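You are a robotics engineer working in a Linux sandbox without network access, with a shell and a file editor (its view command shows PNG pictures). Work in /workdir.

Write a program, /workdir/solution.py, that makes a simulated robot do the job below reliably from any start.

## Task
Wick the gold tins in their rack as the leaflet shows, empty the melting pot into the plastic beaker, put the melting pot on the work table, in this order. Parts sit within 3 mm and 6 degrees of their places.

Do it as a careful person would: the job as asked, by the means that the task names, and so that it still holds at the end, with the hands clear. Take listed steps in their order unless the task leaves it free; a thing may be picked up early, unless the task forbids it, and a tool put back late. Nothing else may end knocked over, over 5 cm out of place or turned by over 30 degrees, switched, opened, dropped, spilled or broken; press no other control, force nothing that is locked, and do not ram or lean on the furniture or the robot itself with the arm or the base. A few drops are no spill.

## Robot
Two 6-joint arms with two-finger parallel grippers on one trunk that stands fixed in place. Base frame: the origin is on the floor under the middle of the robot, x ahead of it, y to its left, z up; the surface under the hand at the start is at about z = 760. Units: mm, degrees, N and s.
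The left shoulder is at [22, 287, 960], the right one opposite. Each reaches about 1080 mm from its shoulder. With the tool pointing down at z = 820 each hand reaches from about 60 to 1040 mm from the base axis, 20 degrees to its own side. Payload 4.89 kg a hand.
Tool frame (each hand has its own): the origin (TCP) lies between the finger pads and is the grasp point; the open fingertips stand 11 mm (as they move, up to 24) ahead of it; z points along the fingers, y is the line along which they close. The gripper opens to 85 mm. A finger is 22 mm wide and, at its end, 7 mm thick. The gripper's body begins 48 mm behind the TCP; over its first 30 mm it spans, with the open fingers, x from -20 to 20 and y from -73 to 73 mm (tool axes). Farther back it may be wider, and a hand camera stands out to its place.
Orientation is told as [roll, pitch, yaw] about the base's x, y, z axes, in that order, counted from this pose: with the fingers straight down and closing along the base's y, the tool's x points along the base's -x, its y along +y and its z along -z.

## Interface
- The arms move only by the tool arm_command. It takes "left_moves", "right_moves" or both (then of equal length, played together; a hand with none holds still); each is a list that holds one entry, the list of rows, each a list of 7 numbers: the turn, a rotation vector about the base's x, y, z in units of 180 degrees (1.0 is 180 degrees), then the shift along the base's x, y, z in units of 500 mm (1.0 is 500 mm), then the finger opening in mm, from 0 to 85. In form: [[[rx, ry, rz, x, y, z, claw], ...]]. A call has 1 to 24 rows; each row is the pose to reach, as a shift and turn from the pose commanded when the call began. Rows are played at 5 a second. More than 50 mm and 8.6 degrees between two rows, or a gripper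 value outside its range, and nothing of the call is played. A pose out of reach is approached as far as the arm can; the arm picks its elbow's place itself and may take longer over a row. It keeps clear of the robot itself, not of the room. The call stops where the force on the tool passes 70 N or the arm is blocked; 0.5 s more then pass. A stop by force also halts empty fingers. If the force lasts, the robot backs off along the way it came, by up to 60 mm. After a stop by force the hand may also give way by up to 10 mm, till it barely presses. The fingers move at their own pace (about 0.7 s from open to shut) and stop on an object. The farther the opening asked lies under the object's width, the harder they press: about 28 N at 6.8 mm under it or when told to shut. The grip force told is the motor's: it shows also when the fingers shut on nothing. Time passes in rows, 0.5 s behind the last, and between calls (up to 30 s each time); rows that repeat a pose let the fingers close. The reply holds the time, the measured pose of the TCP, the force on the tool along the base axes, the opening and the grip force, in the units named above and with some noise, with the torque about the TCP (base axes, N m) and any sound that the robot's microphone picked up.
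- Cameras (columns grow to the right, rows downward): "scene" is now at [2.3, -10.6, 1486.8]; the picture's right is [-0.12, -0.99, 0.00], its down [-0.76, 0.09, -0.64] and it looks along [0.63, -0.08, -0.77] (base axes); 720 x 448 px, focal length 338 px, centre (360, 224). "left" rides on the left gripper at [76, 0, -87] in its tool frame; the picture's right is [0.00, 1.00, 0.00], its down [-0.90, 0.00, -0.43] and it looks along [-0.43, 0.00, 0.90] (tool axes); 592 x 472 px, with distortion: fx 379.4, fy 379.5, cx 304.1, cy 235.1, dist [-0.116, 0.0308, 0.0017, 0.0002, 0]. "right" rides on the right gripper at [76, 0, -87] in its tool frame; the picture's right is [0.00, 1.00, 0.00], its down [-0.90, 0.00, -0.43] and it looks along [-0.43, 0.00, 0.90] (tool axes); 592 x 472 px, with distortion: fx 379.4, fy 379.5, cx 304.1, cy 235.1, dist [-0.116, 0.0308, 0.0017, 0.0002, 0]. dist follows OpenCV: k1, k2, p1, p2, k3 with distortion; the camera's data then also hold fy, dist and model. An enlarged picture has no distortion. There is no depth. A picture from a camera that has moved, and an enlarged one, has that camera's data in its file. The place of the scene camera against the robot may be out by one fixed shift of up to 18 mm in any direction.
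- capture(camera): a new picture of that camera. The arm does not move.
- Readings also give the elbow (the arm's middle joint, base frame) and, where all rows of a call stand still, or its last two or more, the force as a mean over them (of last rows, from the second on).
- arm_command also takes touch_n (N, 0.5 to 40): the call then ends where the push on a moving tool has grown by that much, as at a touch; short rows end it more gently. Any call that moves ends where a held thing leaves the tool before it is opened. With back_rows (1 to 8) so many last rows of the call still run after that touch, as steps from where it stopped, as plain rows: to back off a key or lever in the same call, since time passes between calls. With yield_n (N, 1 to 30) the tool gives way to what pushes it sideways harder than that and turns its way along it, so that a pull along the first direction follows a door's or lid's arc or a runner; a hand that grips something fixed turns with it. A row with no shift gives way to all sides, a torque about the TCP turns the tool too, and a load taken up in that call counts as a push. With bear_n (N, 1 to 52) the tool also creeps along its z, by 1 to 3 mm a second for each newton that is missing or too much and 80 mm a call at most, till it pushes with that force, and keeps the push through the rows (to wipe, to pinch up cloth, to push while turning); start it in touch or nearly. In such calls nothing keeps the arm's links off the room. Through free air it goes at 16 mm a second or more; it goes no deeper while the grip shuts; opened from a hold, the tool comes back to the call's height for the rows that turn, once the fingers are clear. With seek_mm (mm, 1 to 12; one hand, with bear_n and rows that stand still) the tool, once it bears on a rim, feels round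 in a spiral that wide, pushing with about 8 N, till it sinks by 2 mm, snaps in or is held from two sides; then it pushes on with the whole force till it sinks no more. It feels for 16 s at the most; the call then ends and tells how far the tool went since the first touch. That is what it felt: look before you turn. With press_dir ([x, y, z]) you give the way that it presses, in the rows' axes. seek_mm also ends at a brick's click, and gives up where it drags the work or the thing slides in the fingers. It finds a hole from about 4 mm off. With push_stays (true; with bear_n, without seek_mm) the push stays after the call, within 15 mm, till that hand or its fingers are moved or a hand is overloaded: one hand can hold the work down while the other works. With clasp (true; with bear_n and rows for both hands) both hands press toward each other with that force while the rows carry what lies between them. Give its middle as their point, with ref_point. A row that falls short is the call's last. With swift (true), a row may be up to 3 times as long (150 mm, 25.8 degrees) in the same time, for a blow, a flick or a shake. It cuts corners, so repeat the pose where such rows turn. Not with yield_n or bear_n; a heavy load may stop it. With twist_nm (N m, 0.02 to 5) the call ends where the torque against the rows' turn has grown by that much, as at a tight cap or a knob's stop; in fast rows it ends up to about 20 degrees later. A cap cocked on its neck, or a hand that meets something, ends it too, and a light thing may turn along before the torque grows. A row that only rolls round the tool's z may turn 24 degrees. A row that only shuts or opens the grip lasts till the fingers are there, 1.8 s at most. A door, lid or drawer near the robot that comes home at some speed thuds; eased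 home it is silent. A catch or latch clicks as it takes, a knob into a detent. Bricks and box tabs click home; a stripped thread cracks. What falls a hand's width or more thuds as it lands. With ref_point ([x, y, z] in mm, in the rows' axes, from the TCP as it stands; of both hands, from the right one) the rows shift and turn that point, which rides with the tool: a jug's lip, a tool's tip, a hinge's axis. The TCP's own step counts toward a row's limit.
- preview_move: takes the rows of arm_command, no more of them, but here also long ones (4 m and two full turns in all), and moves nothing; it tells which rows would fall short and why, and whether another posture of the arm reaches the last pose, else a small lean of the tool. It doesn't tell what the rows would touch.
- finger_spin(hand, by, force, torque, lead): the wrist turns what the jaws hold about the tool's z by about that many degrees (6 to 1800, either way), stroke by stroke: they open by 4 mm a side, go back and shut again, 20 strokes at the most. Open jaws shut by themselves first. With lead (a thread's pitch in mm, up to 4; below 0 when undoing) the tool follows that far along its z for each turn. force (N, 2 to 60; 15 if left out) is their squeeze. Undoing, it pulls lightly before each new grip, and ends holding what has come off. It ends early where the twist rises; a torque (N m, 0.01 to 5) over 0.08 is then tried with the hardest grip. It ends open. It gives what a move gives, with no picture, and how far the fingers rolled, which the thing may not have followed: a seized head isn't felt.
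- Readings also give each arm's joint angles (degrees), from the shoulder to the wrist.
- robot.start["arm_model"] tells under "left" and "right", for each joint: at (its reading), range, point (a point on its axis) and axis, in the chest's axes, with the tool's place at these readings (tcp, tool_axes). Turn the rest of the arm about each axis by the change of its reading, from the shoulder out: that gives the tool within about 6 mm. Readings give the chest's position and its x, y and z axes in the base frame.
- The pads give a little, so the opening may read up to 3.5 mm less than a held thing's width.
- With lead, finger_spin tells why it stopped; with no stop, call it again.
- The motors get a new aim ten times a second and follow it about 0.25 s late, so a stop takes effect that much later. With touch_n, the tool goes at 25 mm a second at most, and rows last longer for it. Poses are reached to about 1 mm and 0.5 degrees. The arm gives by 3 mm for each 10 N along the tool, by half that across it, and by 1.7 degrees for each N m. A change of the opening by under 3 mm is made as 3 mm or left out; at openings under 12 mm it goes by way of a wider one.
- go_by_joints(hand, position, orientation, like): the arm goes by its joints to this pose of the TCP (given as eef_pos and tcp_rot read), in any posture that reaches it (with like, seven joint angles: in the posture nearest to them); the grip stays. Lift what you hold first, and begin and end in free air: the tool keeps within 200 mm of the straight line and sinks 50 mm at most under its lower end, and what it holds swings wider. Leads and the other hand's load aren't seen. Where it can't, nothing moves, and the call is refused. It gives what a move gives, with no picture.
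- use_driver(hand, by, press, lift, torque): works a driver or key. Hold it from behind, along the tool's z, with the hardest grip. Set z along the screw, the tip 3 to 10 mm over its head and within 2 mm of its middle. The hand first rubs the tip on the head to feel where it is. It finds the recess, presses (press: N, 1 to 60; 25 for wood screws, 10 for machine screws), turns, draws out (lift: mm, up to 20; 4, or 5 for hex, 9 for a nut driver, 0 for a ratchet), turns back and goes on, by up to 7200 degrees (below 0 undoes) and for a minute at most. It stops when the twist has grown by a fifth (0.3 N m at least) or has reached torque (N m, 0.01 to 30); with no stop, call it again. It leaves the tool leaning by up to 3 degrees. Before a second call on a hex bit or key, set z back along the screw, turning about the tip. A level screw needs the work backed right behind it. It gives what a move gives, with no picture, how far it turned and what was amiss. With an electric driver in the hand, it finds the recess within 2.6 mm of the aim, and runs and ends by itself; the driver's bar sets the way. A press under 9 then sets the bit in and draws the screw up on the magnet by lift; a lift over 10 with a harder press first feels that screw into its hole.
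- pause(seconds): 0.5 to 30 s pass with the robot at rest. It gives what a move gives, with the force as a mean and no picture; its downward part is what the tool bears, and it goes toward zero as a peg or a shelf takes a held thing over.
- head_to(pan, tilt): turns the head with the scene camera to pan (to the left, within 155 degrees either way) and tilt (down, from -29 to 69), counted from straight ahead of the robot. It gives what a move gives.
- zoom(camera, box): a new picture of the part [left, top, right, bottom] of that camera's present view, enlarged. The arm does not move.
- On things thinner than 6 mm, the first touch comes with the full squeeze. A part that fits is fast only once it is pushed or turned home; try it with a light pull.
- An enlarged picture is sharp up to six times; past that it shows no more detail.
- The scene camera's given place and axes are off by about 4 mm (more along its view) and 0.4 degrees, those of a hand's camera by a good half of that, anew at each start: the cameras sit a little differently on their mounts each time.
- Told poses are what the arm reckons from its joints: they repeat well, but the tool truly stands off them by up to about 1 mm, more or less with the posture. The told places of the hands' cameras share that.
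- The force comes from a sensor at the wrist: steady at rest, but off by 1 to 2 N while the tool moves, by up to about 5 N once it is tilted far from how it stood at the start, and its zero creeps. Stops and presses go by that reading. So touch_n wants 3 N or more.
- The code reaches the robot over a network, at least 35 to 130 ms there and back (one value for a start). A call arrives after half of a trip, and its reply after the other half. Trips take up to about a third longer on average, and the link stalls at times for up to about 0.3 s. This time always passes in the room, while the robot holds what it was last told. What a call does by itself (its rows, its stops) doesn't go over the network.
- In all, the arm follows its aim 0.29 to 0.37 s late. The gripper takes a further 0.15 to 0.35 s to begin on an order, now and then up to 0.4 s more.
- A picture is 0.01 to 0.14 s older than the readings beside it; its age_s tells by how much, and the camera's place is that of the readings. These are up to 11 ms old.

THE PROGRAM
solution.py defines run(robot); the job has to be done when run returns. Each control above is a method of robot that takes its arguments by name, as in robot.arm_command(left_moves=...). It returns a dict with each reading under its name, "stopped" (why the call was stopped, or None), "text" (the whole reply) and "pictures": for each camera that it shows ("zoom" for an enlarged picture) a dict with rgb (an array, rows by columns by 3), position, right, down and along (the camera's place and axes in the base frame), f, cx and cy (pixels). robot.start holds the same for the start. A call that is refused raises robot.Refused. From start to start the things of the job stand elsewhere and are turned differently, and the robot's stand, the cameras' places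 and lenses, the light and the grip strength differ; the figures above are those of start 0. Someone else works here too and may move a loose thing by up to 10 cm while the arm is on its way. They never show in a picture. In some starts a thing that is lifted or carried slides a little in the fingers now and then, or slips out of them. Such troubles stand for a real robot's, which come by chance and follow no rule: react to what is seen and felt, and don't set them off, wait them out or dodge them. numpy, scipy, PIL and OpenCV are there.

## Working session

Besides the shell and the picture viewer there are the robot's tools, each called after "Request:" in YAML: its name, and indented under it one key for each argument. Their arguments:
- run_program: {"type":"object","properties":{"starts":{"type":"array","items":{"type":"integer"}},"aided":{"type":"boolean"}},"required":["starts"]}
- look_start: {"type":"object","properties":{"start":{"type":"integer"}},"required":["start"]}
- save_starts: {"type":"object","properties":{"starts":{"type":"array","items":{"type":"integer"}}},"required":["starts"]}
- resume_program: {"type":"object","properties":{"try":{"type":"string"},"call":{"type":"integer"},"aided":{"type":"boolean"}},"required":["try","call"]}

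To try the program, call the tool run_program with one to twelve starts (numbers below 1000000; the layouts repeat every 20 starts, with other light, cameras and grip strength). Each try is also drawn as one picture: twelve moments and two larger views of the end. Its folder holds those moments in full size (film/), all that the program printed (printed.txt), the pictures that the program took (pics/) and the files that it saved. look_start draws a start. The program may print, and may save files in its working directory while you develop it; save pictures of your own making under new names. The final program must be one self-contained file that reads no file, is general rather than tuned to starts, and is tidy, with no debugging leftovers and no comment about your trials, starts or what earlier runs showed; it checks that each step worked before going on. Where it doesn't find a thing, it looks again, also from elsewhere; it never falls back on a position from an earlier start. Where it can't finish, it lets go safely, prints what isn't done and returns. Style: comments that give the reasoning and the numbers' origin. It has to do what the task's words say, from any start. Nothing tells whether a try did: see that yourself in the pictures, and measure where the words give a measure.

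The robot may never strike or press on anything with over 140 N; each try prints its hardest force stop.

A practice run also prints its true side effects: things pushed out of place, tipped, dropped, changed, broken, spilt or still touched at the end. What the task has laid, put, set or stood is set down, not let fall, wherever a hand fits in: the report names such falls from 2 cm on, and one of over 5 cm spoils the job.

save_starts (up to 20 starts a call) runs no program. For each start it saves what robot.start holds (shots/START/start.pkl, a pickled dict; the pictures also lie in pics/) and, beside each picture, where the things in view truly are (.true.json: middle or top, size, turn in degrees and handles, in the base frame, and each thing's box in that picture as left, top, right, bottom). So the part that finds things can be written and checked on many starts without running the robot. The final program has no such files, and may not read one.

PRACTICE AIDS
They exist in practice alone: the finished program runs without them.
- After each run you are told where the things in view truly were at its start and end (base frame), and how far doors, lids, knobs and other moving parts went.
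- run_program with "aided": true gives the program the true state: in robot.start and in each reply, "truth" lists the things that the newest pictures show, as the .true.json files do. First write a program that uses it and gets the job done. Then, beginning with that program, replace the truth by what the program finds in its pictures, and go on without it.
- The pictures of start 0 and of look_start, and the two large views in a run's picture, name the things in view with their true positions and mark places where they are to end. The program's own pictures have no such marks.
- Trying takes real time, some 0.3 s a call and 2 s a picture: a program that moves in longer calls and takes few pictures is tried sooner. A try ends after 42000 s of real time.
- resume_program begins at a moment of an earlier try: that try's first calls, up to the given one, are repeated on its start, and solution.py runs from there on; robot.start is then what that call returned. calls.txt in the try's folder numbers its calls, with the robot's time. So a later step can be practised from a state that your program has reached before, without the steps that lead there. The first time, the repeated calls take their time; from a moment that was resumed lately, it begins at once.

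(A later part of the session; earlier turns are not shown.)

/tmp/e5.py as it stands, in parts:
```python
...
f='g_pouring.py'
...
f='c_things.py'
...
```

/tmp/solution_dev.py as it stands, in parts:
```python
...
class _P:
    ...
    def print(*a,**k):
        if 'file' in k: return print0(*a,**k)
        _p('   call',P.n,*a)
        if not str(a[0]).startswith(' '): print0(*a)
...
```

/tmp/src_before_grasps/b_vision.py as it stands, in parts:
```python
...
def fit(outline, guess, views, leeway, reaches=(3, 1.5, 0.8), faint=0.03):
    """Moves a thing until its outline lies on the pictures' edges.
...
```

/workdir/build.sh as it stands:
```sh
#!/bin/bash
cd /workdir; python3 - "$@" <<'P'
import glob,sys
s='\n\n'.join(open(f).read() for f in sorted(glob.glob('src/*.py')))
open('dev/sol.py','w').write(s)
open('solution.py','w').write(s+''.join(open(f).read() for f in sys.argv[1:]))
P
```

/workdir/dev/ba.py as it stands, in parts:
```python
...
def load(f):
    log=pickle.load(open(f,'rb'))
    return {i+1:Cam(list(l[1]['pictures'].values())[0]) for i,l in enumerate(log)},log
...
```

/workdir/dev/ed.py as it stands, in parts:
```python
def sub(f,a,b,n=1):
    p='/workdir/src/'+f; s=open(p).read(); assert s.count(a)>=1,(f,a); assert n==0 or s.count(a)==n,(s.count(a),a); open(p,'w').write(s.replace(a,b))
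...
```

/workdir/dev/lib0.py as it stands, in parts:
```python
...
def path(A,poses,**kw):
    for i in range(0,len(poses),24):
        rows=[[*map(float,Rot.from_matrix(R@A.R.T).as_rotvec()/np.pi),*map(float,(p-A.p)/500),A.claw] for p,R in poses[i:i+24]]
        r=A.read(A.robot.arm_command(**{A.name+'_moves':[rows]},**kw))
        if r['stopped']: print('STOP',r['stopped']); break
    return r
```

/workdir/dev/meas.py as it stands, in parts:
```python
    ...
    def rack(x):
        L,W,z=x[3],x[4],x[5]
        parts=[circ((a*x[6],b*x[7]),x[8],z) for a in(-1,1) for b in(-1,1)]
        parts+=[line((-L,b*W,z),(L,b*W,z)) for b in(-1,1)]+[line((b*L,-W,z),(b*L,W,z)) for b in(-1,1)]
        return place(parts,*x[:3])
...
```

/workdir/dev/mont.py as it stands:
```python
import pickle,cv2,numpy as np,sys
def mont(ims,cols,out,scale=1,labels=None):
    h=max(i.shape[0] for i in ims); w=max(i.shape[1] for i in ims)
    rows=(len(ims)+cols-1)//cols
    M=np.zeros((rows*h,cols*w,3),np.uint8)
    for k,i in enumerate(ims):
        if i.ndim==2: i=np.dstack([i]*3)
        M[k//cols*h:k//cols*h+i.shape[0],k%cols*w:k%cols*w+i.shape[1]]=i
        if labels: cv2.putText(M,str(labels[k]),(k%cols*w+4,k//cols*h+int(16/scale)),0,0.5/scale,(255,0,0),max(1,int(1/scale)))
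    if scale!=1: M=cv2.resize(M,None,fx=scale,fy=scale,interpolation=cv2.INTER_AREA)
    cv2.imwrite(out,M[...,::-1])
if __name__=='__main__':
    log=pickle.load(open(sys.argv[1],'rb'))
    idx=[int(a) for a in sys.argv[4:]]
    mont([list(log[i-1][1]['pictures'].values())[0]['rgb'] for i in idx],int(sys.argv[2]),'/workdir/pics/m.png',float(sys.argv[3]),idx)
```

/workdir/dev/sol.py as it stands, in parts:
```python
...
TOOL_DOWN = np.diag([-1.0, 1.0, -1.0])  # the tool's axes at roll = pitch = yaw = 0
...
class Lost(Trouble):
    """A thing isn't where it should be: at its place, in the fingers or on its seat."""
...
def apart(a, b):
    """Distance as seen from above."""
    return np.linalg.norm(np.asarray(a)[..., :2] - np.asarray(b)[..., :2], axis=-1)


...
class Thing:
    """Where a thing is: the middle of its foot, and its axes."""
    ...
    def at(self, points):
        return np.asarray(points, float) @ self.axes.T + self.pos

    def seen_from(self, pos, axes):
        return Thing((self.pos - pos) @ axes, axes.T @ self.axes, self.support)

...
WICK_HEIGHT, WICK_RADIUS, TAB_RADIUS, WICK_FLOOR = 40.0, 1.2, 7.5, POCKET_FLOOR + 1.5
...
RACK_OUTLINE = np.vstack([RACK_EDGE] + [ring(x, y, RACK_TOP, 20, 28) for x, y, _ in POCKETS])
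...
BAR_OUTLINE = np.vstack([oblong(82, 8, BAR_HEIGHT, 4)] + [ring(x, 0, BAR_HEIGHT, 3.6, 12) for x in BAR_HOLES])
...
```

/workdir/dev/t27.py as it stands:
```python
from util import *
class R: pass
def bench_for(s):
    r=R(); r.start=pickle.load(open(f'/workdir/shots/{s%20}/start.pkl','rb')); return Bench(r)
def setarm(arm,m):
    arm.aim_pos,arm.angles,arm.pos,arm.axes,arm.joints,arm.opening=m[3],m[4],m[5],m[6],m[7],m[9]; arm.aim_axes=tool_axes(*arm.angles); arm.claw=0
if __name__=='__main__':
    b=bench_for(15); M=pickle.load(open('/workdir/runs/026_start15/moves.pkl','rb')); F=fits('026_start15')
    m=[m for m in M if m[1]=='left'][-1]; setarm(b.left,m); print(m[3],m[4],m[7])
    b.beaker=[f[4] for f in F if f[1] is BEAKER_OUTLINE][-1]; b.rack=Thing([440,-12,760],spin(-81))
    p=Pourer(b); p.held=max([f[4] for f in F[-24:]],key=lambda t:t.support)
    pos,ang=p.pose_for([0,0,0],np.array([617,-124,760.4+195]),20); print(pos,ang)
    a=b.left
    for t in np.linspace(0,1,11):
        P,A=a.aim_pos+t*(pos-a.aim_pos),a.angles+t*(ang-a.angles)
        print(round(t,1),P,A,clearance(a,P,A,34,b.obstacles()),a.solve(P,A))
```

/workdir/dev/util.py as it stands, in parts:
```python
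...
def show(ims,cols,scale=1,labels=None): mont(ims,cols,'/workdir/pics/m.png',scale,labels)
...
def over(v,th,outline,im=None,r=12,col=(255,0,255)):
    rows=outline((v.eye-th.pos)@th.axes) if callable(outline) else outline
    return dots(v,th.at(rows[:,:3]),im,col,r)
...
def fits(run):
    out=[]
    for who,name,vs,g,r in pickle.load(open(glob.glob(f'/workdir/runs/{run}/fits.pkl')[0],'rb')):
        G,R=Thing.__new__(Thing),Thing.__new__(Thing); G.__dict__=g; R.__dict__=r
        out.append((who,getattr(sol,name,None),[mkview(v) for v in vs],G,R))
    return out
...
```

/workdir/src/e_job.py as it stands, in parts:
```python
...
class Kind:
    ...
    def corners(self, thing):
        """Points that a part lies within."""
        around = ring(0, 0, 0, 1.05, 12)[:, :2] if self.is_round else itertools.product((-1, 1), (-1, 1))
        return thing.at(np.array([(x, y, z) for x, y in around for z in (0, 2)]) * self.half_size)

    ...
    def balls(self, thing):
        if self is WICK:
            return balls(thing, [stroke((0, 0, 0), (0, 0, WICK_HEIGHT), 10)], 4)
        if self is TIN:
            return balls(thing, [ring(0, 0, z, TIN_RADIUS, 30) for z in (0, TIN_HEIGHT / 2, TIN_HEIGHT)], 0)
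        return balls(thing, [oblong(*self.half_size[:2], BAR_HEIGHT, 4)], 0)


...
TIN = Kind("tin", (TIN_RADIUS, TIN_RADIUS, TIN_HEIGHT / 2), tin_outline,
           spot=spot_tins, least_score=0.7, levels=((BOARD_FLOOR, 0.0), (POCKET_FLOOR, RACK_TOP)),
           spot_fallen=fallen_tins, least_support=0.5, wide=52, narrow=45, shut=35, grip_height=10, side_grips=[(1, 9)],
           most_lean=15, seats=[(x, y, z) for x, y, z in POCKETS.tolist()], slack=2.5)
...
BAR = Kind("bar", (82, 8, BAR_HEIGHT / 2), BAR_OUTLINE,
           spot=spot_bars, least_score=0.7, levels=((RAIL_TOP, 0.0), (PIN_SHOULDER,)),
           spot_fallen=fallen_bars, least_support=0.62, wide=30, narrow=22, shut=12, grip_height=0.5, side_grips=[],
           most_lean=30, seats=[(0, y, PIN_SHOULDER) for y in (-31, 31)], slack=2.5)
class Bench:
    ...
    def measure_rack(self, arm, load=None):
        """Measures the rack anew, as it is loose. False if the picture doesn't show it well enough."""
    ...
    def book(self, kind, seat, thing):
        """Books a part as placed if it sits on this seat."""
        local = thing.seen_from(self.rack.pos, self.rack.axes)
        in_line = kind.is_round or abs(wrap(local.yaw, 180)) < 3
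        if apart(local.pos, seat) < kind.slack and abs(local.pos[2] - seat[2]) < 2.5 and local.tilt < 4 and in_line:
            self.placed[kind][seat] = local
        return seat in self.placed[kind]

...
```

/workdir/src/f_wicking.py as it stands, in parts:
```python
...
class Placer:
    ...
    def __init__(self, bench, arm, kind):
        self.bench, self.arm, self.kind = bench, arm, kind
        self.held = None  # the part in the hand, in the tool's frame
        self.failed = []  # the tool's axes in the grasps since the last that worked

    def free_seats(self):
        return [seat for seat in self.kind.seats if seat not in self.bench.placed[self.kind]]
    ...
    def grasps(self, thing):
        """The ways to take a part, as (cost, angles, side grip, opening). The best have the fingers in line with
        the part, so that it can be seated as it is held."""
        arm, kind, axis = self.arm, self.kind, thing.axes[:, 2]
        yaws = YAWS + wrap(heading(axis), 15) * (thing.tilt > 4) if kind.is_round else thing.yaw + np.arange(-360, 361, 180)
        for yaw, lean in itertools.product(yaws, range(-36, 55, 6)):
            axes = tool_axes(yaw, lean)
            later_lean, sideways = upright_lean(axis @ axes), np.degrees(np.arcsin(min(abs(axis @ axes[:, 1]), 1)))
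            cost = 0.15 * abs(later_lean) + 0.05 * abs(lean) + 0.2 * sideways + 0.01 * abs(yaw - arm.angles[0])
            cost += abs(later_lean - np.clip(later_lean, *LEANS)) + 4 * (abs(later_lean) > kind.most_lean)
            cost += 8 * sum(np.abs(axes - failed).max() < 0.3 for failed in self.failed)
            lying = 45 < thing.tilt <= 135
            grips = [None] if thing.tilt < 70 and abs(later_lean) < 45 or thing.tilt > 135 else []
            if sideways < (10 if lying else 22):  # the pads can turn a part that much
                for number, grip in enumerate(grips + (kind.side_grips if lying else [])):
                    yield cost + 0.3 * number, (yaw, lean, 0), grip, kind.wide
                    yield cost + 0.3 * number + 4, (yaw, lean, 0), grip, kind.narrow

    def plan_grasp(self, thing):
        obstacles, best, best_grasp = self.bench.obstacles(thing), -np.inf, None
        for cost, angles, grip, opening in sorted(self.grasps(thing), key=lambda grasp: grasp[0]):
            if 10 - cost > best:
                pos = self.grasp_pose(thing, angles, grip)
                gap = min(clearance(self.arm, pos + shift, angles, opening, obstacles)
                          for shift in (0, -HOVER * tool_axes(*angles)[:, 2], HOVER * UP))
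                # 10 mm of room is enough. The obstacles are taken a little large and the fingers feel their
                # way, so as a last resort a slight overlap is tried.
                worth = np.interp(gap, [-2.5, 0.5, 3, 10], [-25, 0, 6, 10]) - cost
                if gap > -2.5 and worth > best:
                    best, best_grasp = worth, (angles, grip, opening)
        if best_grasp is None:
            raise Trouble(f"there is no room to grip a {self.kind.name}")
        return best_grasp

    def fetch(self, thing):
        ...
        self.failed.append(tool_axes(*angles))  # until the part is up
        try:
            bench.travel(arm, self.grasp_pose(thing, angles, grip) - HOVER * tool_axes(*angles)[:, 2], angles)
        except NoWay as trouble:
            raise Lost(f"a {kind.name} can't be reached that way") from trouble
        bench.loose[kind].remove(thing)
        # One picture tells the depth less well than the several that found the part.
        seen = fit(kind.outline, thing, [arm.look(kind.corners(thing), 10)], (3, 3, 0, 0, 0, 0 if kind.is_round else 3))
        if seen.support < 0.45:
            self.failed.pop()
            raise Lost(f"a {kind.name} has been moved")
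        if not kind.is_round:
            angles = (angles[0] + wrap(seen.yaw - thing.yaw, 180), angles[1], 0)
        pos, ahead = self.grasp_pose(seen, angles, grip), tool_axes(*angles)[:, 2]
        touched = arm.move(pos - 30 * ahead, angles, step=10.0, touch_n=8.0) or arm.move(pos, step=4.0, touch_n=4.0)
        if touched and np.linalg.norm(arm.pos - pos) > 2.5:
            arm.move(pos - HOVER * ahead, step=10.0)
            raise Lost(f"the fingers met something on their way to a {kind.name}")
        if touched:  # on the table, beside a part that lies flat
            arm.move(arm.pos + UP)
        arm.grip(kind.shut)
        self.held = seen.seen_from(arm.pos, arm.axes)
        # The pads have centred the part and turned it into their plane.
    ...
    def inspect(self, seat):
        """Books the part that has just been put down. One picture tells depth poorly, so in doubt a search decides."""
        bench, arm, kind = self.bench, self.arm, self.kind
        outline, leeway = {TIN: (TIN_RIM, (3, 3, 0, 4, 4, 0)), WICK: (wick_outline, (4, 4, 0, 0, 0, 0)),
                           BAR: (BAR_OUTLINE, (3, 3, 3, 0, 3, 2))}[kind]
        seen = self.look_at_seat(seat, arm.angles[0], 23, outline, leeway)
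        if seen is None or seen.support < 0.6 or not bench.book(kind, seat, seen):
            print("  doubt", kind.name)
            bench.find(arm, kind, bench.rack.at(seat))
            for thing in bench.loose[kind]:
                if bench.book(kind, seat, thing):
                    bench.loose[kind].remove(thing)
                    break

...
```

```bash
cd /workdir; grep " rack " runs/035_start248/dev.txt | awk '{printf "%s:%s ", $2,$NF}'; echo; grep -E "look_at_seat BAR" runs/035_start248/dev.txt | cut -c1-140; for r in runs/03[045]_*; do echo -n "$(basename $r) "; grep " rack " $r/dev.txt | awk '{print $NF}' | sort -n | head -4 | tr '\n' ' '; echo; done; cd dev; cat > t62.py <<'EOF'
from util import *
F=fits('035_start248'); 
import sys
raw=pickle.load(open('/workdir/runs/035_start248/fits.pkl','rb'))
print([(i,f[0]) for i,f in enumerate(F[445:470],445)])
ims=[]
for i in (452,460,466):
    who,o,vs,g,t=F[i]; v=vs[0]
    im=over(v,t,RACK_OUTLINE if o is None else o,r=12); ims+= [v.rgb,im]
show(ims,2)
EOF
python3 t62.py
```

```text
19:0.88 32:0.91 43:0.81 53:0.98 64:0.91 74:0.94 85:0.83 95:0.97 106:0.89 131:0.92 142:0.93 152:0.9 163:0.89 173:0.9 184:0.9 194:0.89 205:0.91 208:0.91 211:0.9 214:0.89 217:0.94 227:0.93 238:0.72 241:0.81 244:0.67 247:0.79 263:0.85 273:0.85 308:0.96 319:0.94 322:0.91 325:0.88 328:0.93 331:0.93 341:0.91 352:0.71 355:0.67 358:0.69 361:0.61 364:0.68 374:0.72 385:0.67 388:0.69 390:0.74 413:0.72 423:0.69 426:0.72 429:0.7 432:0.73 435:0.66 438:0.65 442:0.73 452:0.65 454:0.75 457:0.67 459:0.77 462:0.67 464:0.77 467:0.68 469:0.77 472:0.66 474:0.76 477:0.66 479:0.77 488:0.7 490:0.8 500:0.68 503:0.71 506:0.71 509:0.73 512:0.7 515:0.68 519:0.75 529:0.65 531:0.78 534:0.66 536:0.78 539:0.66 541:0.78 544:0.65 546:0.78 549:0.67 551:0.79 554:0.67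 556:0.77 565:0.72 575:0.69 578:0.72 581:0.69 584:0.69 594:0.63 596:0.78 599:0.65 601:0.77 604:0.65 606:0.76 609:0.64 611:0.78 614:0.66 616:0.76 619:0.66 621:0.77 630:0.72 640:0.68 643:0.7 646:0.72 649:0.72 652:0.68 655:0.68 659:0.74 669:0.69 671:0.8 681:0.68 684:0.7 687:0.69 690:0.73 693:0.7 696:0.69 700:0.72 711:0.65 713:0.77 716:0.62 718:0.75 721:0.66 723:0.74 726:0.67 728:0.72 731:0.63 733:0.78 736:0.65 738:0.74 747:0.7 757:0.7 760:0.71 763:0.68 766:0.74 769:0.7 779:0.67 781:0.75 784:0.66 786:0.73 789:0.68 791:0.74 794:0.68 796:0.72 799:0.64 801:0.73 804:0.64 806:0.75 815:0.71 
214 t430 look_at_seat BAR_OUTLINE [497.84 -61.72 797.14] d [-0.75  0.72  1.8 ] rot [ 0.  3. -0.] s0.92
399 t652 look_at_seat BAR_OUTLINE [497.57 -62.17 797.26] d [-0.28  0.36  1.76] rot [0.  2.7 0.1] s0.95
466 t702 look_at_seat BAR_OUTLINE [438.54 -80.25 797.35] d [-0.29  1.    2.64] rot [-0.   2.4 -0.2] s0.92
030_start101 0.75 0.82 0.89 0.9 
030_start103 0.76 0.83 0.83 0.85 
030_start105 0.76 0.77 0.78 0.83 
030_start106 0.68 0.69 0.73 0.73 
030_start108 0.79 0.81 0.82 0.87 
030_start112 0.67 0.68 0.71 0.73 
030_start114 0.75 0.82 0.82 0.85 
030_start117 0.77 0.82 0.83 0.84 
034_start221 0.73 0.76 0.81 0.82 
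034_start222 0.73 0.76 0.78 0.79 
034_start225 0.75 0.83 0.83 0.85 
034_start231 0.79 0.86 0.87 0.87 
034_start236 0.85 0.87 0.89 0.9 
034_start239 0.78 0.88 0.88 0.89 
035_start231 0.77 0.78 0.8 0.82 
035_start236 0.92 0.93 0.94 0.95 
035_start239 0.9 0.91 0.93 0.93 
035_start243 0.77 0.82 0.83 0.83 
035_start244 0.63 0.68 0.72 0.72 
035_start246 0.78 0.8 0.82 0.82 
035_start248 0.61 0.62 0.63 0.63 
[(445, '<genexpr>'), (446, '<genexpr>'), (447, '<genexpr>'), (448, '<genexpr>'), (449, '<genexpr>'), (450, '<genexpr>'), (451, '<genexpr>'), (452, '<genexpr>'), (453, '<genexpr>'), (454, '<genexpr>'), (455, 'measure_held'), (456, '<genexpr>'), (457, '<genexpr>'), (458, '<genexpr>'), (459, '<genexpr>'), (460, '<genexpr>'), (461, '<genexpr>'), (462, '<genexpr>'), (463, '<genexpr>'), (464, '<genexpr>'), (465, '<genexpr>'), (466, 'look_at_seat'), (467, '<genexpr>'), (468, '<genexpr>'), (469, '<genexpr>')]
```

View /workdir/pics/m.png

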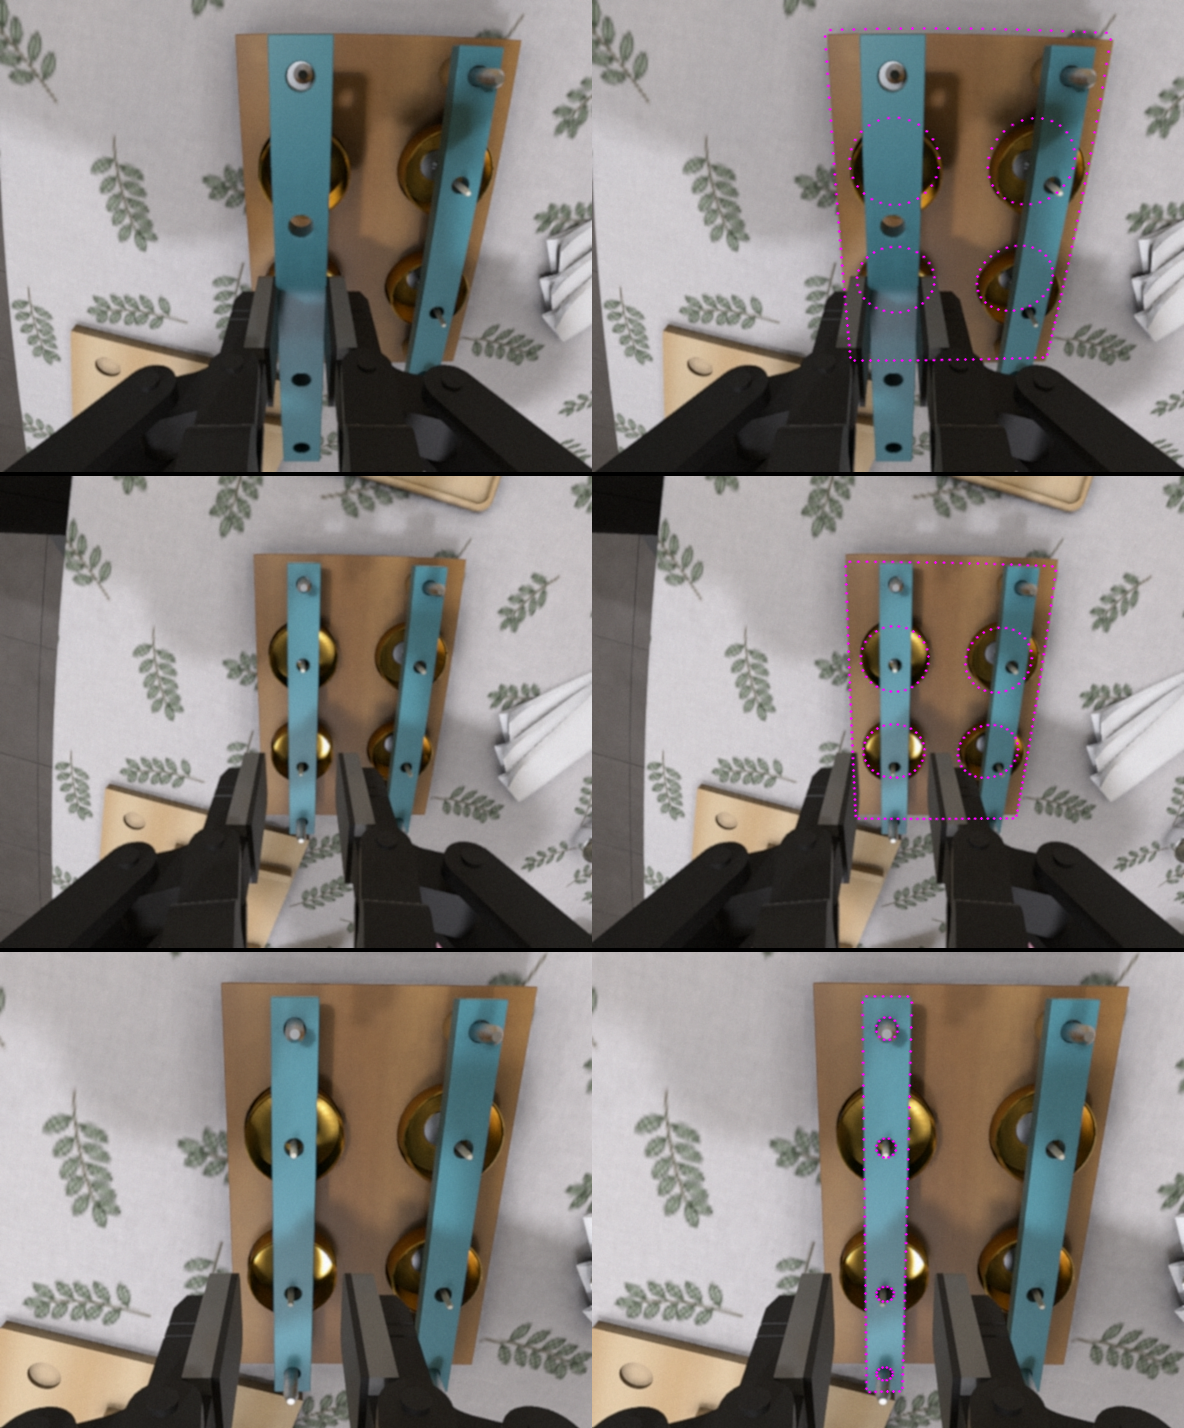

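```bash
cd /workdir/dev; sed -n '/^def fit(/,/^def /p' ../src/b_vision.py; cat > t63.py <<'EOF'
from util import *
import os
from multiprocessing import Pool
def one(d):
    run=os.path.basename(d); out=[]
    for i,(who,o,vs,g,t) in enumerate(fits(run)):
        if who=='look_at_seat' and o is BAR_OUTLINE:
            a=fit(o,g,vs,(3,3,3,0,0,2)); b=fit(o,g,vs,(3,3,0,0,0,2))
            out.append('%.1f/%.0f | z %.1f s%.2f | xy %s s%.2f'%((t.pos-g.pos)[2],t.tilt,(a.pos-g.pos)[2],a.support,((b.pos-g.pos)@g.axes)[:2].round(1),b.support))
    return run,out
for r,o in Pool(2).map(one,sorted(glob.glob('../runs/03[045]_*'))):
    if o: print(r,'   '.join(o))
EOF
OMP_NUM_THREADS=1 python3 t63.py
```

```text
def fit(outline, guess, views, leeway, reaches=(3, 1.5, 0.8), faint=0.03):
    """Moves a thing until its outline lies on the pictures' edges.

    leeway says how far the guess may be out: mm along x, y, z and degrees about them; 0 holds that value.
    """
    leeway = np.array(leeway, float)
    free = leeway > 0

    def moved(values):
        change = np.zeros(6)
        change[free] = values
        return Thing(guess.pos + change[:3], Rotation.from_rotvec(np.radians(change[3:])).as_matrix() @ guess.axes)

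    values = np.zeros(free.sum())
    for reach in reaches:
        thing, marks, in_view = moved(values), [], 0
        for view in views:
            rows = outline_in(view, outline, thing)
            edge, across, visible, found = edges_near(view, thing.at(rows[:, :3]), rows[:, 3:6] @ thing.axes.T,
                                                      rows[:, 6], reach, faint)
            in_view += max(visible.sum(), 0.25 * len(rows))
            scale = pixels_per_mm(view, thing.pos)
            marks.append((view, rows[found, :3], edge[found], across[found] / (0.6 + 0.1 * scale)))

        def misses(values):
            thing = moved(values)
            gaps = [((view.project(thing.at(points)) - edge) * across).sum(1) for view, points, edge, across in marks]
            return np.r_[tamed(np.concatenate(gaps), max(0.7, reach / 2)), values / leeway[free]]

        result = least_squares(misses, values, max_nfev=12)
        values = result.x
    thing = moved(values)
    thing.support = float((np.abs(result.fun[:-len(values)]) < tamed(1.3, max(0.7, reach / 2))).sum() / in_view)
    return thing


# ---------------------------------------------------------------- matched points

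def features(view):
030_start101 0.0/1 | z 0.0 s0.93 | xy [-0.3  0.5] s0.93   0.1/1 | z 0.1 s0.96 | xy [ 0.6 -0.5] s0.96
030_start103 1.0/0 | z 0.9 s0.93 | xy [-0.5 -0.4] s0.94   0.7/1 | z 0.7 s0.92 | xy [ 0.  -0.6] s0.90
030_start105 1.3/1 | z 0.7 s0.97 | xy [-0.2 -0.2] s0.97   0.8/0 | z 0.6 s0.96 | xy [-0.8  0. ] s0.93
030_start106 2.1/1 | z 1.2 s0.94 | xy [0.6 0.3] s0.92   1.3/0 | z 0.9 s0.95 | xy [0.5 0.4] s0.95
030_start108 0.5/1 | z 0.1 s0.95 | xy [-0.2  0.2] s0.95   0.6/1 | z 0.3 s0.95 | xy [-0.4 -0.3] s0.95
030_start112 2.0/1 | z 1.0 s0.92 | xy [ 0.5 -0.4] s0.86   1.7/1 | z 1.0 s0.92 | xy [-0.2  0.4] s0.92
030_start114 0.7/1 | z 0.6 s0.97 | xy [-0.2  0.2] s0.97   0.6/1 | z 0.5 s0.98 | xy [-0.3 -0.5] s0.95
030_start117 0.6/0 | z 0.3 s0.95 | xy [0.3 0.5] s0.95   0.9/1 | z 0.3 s0.93 | xy [ 0. -0.] s0.93
034_start221 0.3/1 | z 0.3 s0.94 | xy [0.5 0.1] s0.93   0.7/1 | z 0.7 s0.89 | xy [-0.1  0.6] s0.90
034_start222 1.0/2 | z 0.6 s0.94 | xy [-0.2  0. ] s0.95   1.3/1 | z 0.9 s0.96 | xy [ 0.4 -0.1] s0.92
034_start225 0.3/0 | z -0.0 s0.95 | xy [-0.3 -0.5] s0.96   0.9/1 | z 0.5 s0.91 | xy [ 0.1 -0.5] s0.90
035_start231 0.9/1 | z -0.0 s0.95 | xy [-0.5  0.6] s0.94   1.2/1 | z 0.6 s0.93 | xy [-0.1  0.4] s0.92
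035_start243 0.2/0 | z 0.2 s0.95 | xy [-0.2 -0. ] s0.96   -0.3/0 | z -0.3 s0.94 | xy [0.1 0.6] s0.95
035_start244 1.8/1 | z 1.3 s0.93 | xy [ 0.4 -0.2] s0.90   1.3/1 | z 0.6 s0.97 | xy [0.7 0.2] s0.96   2.0/1 | z 1.1 s0.96 | xy [0.6 0.1] s0.92
035_start246 0.8/1 | z 0.2 s0.97 | xy [0.1 0.3] s0.97   1.4/1 | z 0.7 s0.96 | xy [ 0.3 -0.1] s0.92
035_start248 1.8/3 | z 0.6 s0.92 | xy [0.5 0.1] s0.89   1.8/3 | z 0.7 s0.90 | xy [-0.  -0.2] s0.88   2.6/2 | z 1.7 s0.91 | xy [-0.3 -0.3] s0.87
```

```bash
cd /workdir; python3 - <<'EOF'
import sys; sys.path.insert(0,'/workdir/dev')
from ed import *
sub('f_wicking.py','BAR: (BAR_OUTLINE, (3, 3, 3, 0, 3, 2))}','BAR: (BAR_OUTLINE, (3, 3, 3, 0, 0, 2))}')
sub('e_job.py','abs(local.pos[2] - seat[2]) < 2.5 and local.tilt < 4','abs(local.pos[2] - seat[2]) < 3 and local.tilt < 5')
EOF
./build.sh dev/log.py; cd dev; cat > t64.py <<'EOF'
from t27 import *
import os,sys,io
from multiprocessing import Pool
def one(a):
    run,mode=a; F=fits(run); b=bench_for(int(run.split('start')[1])); out=[]; last=None; rack=None
    for seat in TIN.seats: b.placed[TIN][seat]=Thing(seat)
    groups=[]
    for i,(who,o,vs,g,t) in enumerate(F):
        if who=='<genexpr>' and o is None and len(vs)==1:
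            if groups and groups[-1][0]=='rack' and np.allclose(groups[-1][1].eye,vs[0].eye): groups[-1][3].append(t)
            else: groups.append(['rack',vs[0],g,[t]])
        if who=='look_at_seat' and o is BAR_OUTLINE: groups.append(['bar',vs[0],g,t])
    nb=0
    for k,v,g,t in groups:
        if k=='bar':
            nb+=1
            if nb>(1 if '248' in run or '244' in run else 2): break
            seat=min(BAR.seats,key=lambda s:apart(b.rack.at(s),g.pos)); R=Thing(g.pos-g.axes@seat,g.axes)
            s={0:t,1:fit(BAR_OUTLINE,g,[v],(3,3,3,0,0,2)),2:fit(BAR_OUTLINE,g,[v],(3,3,0,0,0,2))}[mode]
            b.placed[BAR][seat]=s.seen_from(R.pos,R.axes)
        else:
            b.rack=g
            if b.placed[BAR] and len(out)<11:
                b.right.look=lambda:v; b.right.pos=v.tcp; b.right.axes=v.tool
                load=BAR.corners(Thing([0,0,23.5],TOOL_DOWN)) if 14<v.opening<18 else None
                so=sys.stdout; sys.stdout=f=io.StringIO(); b.measure_rack(b.right,load); sys.stdout=so
                out.append(f.getvalue().split()[-1]+('*' if load is not None else ''))
    return run,mode,' '.join(out)
if __name__=='__main__':
    for r in Pool(2).map(one,[(r,m) for r in ('035_start248','035_start244','030_start106','030_start112') for m in (0,1,2)]): print(*r)
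EOF
time OMP_NUM_THREADS=1 python3 t64.py
```

```text
035_start248 0 0.72 0.62 0.68 0.57 0.57 0.68 0.72 0.55 0.63 0.57 0.72
035_start248 1 0.89 0.93 0.91 0.57 0.58 0.61 0.72 0.57 0.6 0.58 0.75
035_start248 2 0.88 0.93 0.92 0.56 0.57 0.64 0.72 0.58 0.63 0.55 0.73
035_start244 0 0.86 0.88 0.72 0.69 0.78* 0.81
035_start244 1 0.87 0.87 0.84 0.83 0.91* 0.84
035_start244 2 0.87 0.88 0.97 0.91 0.95* 0.83
030_start106 0 0.85 0.85 0.69 0.67 0.73* 0.78 0.84 0.85 0.73 0.73
030_start106 1 0.84 0.84 0.83 0.85 0.95* 0.83 0.83 0.83 0.91 0.92
030_start106 2 0.83 0.83 0.94 0.89 0.93* 0.8 0.82 0.82 0.98 0.91
030_start112 0 0.79 0.78 0.67 0.67 0.76* 0.74 0.79 0.8 0.75 0.71
030_start112 1 0.81 0.81 0.89 0.88 0.94* 0.81 0.75 0.78 0.95 0.91
030_start112 2 0.79 0.81 0.94 0.9 0.89* 0.76 0.71 0.73 0.91 0.87
real	0m28.842s
user	0m55.207s
sys	0m0.957s
```

```bash
cd /workdir; python3 - <<'EOF'
import sys; sys.path.insert(0,'/workdir/dev')
from ed import *
sub('f_wicking.py','''                # 10 mm of room is enough. The obstacles are taken a little large and the fingers feel their
                # way, so as a last resort a slight overlap is tried.
                worth = np.interp(gap, [-2.5, 0.5, 3, 10], [-25, 0, 6, 10]) - cost
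                if gap > -2.5 and worth > best:
''','''                worth = np.interp(gap, [0, 1, 3, 10], [-15, 0, 6, 10]) - cost  # 10 mm of room is enough
                if gap > 0 and worth > best:
''')
sub('f_wicking.py','''            cost += 8 * sum(np.abs(axes - failed).max() < 0.3 for failed in self.failed)
''','''            cost += 15 * sum(axes[:, 2] @ failed[:, 2] > 0.98 and abs(axes[:, 1] @ failed[:, 1]) > 0.95 for failed in self.failed)
''')
sub('f_wicking.py','''        if seen.support < 0.45:
            self.failed.pop()
            raise Lost(f"a {kind.name} has been moved")
''','''        if seen.support < 0.45:
            if apart(thing.pos, self.missed_at) > 5:
                self.missed_at = thing.pos
                self.failed.pop()
                raise Lost(f"a {kind.name} has been moved")
            seen = thing  # a search has found it here again, so it only shows badly from this side
''')
sub('f_wicking.py','''        self.failed = []  # the tool's axes in the grasps since the last that worked
''','''        self.failed = []  # the tool's axes in the grasps since the last that worked
        self.missed_at = np.zeros(3)  # where a part last seemed to be gone
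''')
sub('e_job.py','(0, 0, WICK_HEIGHT), 10)], 4)','(0, 0, WICK_HEIGHT), 10)], 3)')
EOF
./build.sh dev/log.py; cd dev; OMP_NUM_THREADS=1 python3 t56.py | awk '{printf "%s\n",$0}' | cut -c1-70 | paste - - | column -t -s$'\t'
```

```text
bash: column: command not found
```

```bash
cd /workdir/dev; OMP_NUM_THREADS=1 python3 t56.py | cut -c1-70 | paste - - 
```

```text
(0, 51, [-83.0, -36.0], (27, 3.3), 18, 10.2, 15, 0.3)	(0, 54, [-18.0, 36.0], (27, 3.3), 18, 10.0, -18, 0.3)
(0, 70, [107.0, 42.0], (27, 3.3), 18, 4.6, -28, 0.2)	(0, 70, [85.0, 42.0], (27, 3.3), 18, 3.6, -28, 0.2)
(0, 74, 'NONE', array([-19., -33.,  20.]), 171, 2.6)	(0, 63, [-69.0, 36.0], (27, 3.3), 18, 8.3, -27, 0.2)
(0, 59, [-56.0, -30.0], (27, 3.3), 18, 10.3, 29, 0.3)	(0, 69, [-37.0, 42.0], (27, 3.3), 18, 2.4, -27, 0.3)
(0, 58, [-5.0, 36.0], (27, 3.3), 18, 9.4, -22, 0.2)	(0, 65, [-77.0, -36.0], (27, 3.3), 18, 7.7, 29, 0.2)
(0, 71, [75.0, 30.0], (27, 3.3), 18, 6.0, -41, 0.5)	(0, 65, [-0.0, -6.0], (20, 3.3), 18, 3.3, 59, 1.3)
(0, 55, [161.0, -6.0], (13, 3.3), 18, 3.1, 49, 1.3)	(0, 70, [-52.0, 42.0], (27, 3.3), 18, 2.3, -28, 0.3)
(0, 68, [130.0, 42.0], (27, 3.3), 18, 6.1, -26, 0.2)	(0, 59, [114.0, -6.0], (20, 3.3), 18, 4.4, 53, 1.0)
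(0, 52, [-25.0, -36.0], (27, 3.3), 18, 10.1, 16, 0.2)	(0, 64, [58.0, 24.0], (27, 3.3), 18, 9.0, -40, 1.4)
(0, 57, [78.0, -6.0], (20, 3.3), 18, 5.3, 51, 1.0)	(0, 57, [-27.0, 42.0], None, 18, 6.2, -15, 0.2)
(1, 100, [44.0, 54.0], (27, 3.3), 10, 0.8, -46, 0.4)	(1, 100, [94.0, -12.0], (6, 3.3), 10, 1.3, 88, 0.9)
(1, 100, 'NONE', array([ 9., 11., 27.]), 96, 2.5)	(1, 100, 'NONE', array([-18.,   4.,  27.]), -162, 2.1)
(1, 100, [27.0, 18.0], (6, 3.3), 10, 0.2, 118, 1.5)	(1, 100, [35.0, 36.0], (20, 3.3), 10, 0.1, -64, 0.8)
(1, 100, 'NONE', array([-52.,   1.,  27.]), 13, 2.5)	(1, 100, 'NONE', array([46., -5., 27.]), -177, 2.0)
(1, 100, 'NONE', array([-75., -47.,  27.]), -11, 2.2)	(1, 100, 'NONE', array([-19.,   7.,  27.]), -168, 2.2)
(1, 100, [88.0, -36.0], (20, 3.3), 10, 1.5, 64, 0.4)	(1, 100, [-118.0, 54.0], (27, 3.3), 10, 2.5, -46, 0.3)
(1, 100, [78.0, -24.0], (20, 3.3), 18, 0.6, 76, 0.7)	(1, 100, [18.0, 6.0], (6, 3.3), 18, 5.0, -94, 1.2)
(1, 100, [-93.0, -36.0], (6, 3.3), 10, 4.9, 64, 0.2)	(1, 100, [59.0, 54.0], (6, 3.3), 10, 3.2, -46, 0.2)
(1, 100, [31.0, 30.0], (20, 3.3), 10, 0.1, -70, 0.9)	(1, 100, [-114.0, -18.0], (20, 3.3), 18, 3.2, 82, 1.3)
(1, 100, [95.0, -30.0], (6, 3.3), 10, 1.4, 70, 0.5)	(1, 100, 'NONE', array([ 12., -12.,  27.]), 16, 2.1)
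(2, 100, [70.0, 0.0], (6, 3.3), 18, 0.9, 100, 1.1)	(2, 100, [96.0, -24.0], (6, 3.3), 18, 1.3, 76, 0.5)
(2, 100, [-22.0, -36.0], (27, 3.3), 18, 10.3, 64, 0.1)	(2, 100, [196.0, -36.0], (6, 3.3), 18, 21.4, 64, 0.2)
(2, 100, [-87.0, -36.0], (6, 3.3), 18, 22.2, 64, 0.1)	(2, 100, [10.0, -36.0], (27, 3.3), 18, 9.6, 64, 0.1)
(2, 100, [28.0, 54.0], (13, 3.3), 18, 2.3, -46, 0.1)	(2, 100, 'NONE', array([ -8., -71.,   7.]), -3, 2.0)
(2, 100, [34.0, -36.0], (6, 3.3), 18, 19.6, 64, 0.1)	(2, 100, [34.0, -36.0], (6, 3.3), 18, 22.2, 64, 0.1)
(2, 100, [-60.0, 54.0], (6, 3.3), 18, 19.4, -46, 0.0)	(2, 100, [111.0, 54.0], (27, 3.3), 18, 13.7, -46, 0.1)
(2, 100, [27.0, -24.0], (6, 3.3), 18, 0.8, 76, 0.5)	(2, 100, [79.0, -30.0], (6, 3.3), 10, 1.9, 70, 0.4)
(2, 100, 'NONE', array([-101.,   14.,    7.]), -87, 2.6)	(2, 100, [-47.0, 54.0], (6, 3.3), 18, 13.6, -46, 0.0)
(2, 100, [186.0, -36.0], (6, 3.3), 18, 18.1, 64, 0.1)	(2, 100, [169.0, 54.0], (6, 3.3), 18, 18.6, -46, 0.0)
(2, 100, [-43.0, 54.0], (27, 3.3), 18, 4.3, -46, 0.1)	(2, 100, [-63.0, 54.0], (6, 3.3), 18, 19.4, -46, 0.0)
```

```bash
cd /workdir; ./build.sh dev/log.py; cat dev/rep.sh
```

```text
#!/bin/bash
# rep.sh RUN pattern [n]
for d in /workdir/runs/$1*; do echo "== $(basename $d)"; grep -E "$2" $d/dev.txt | cut -c1-${4:-170} | sed -E 's/ +/ /g; s/\[ /[/g' | head -${3:-60}; done
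```

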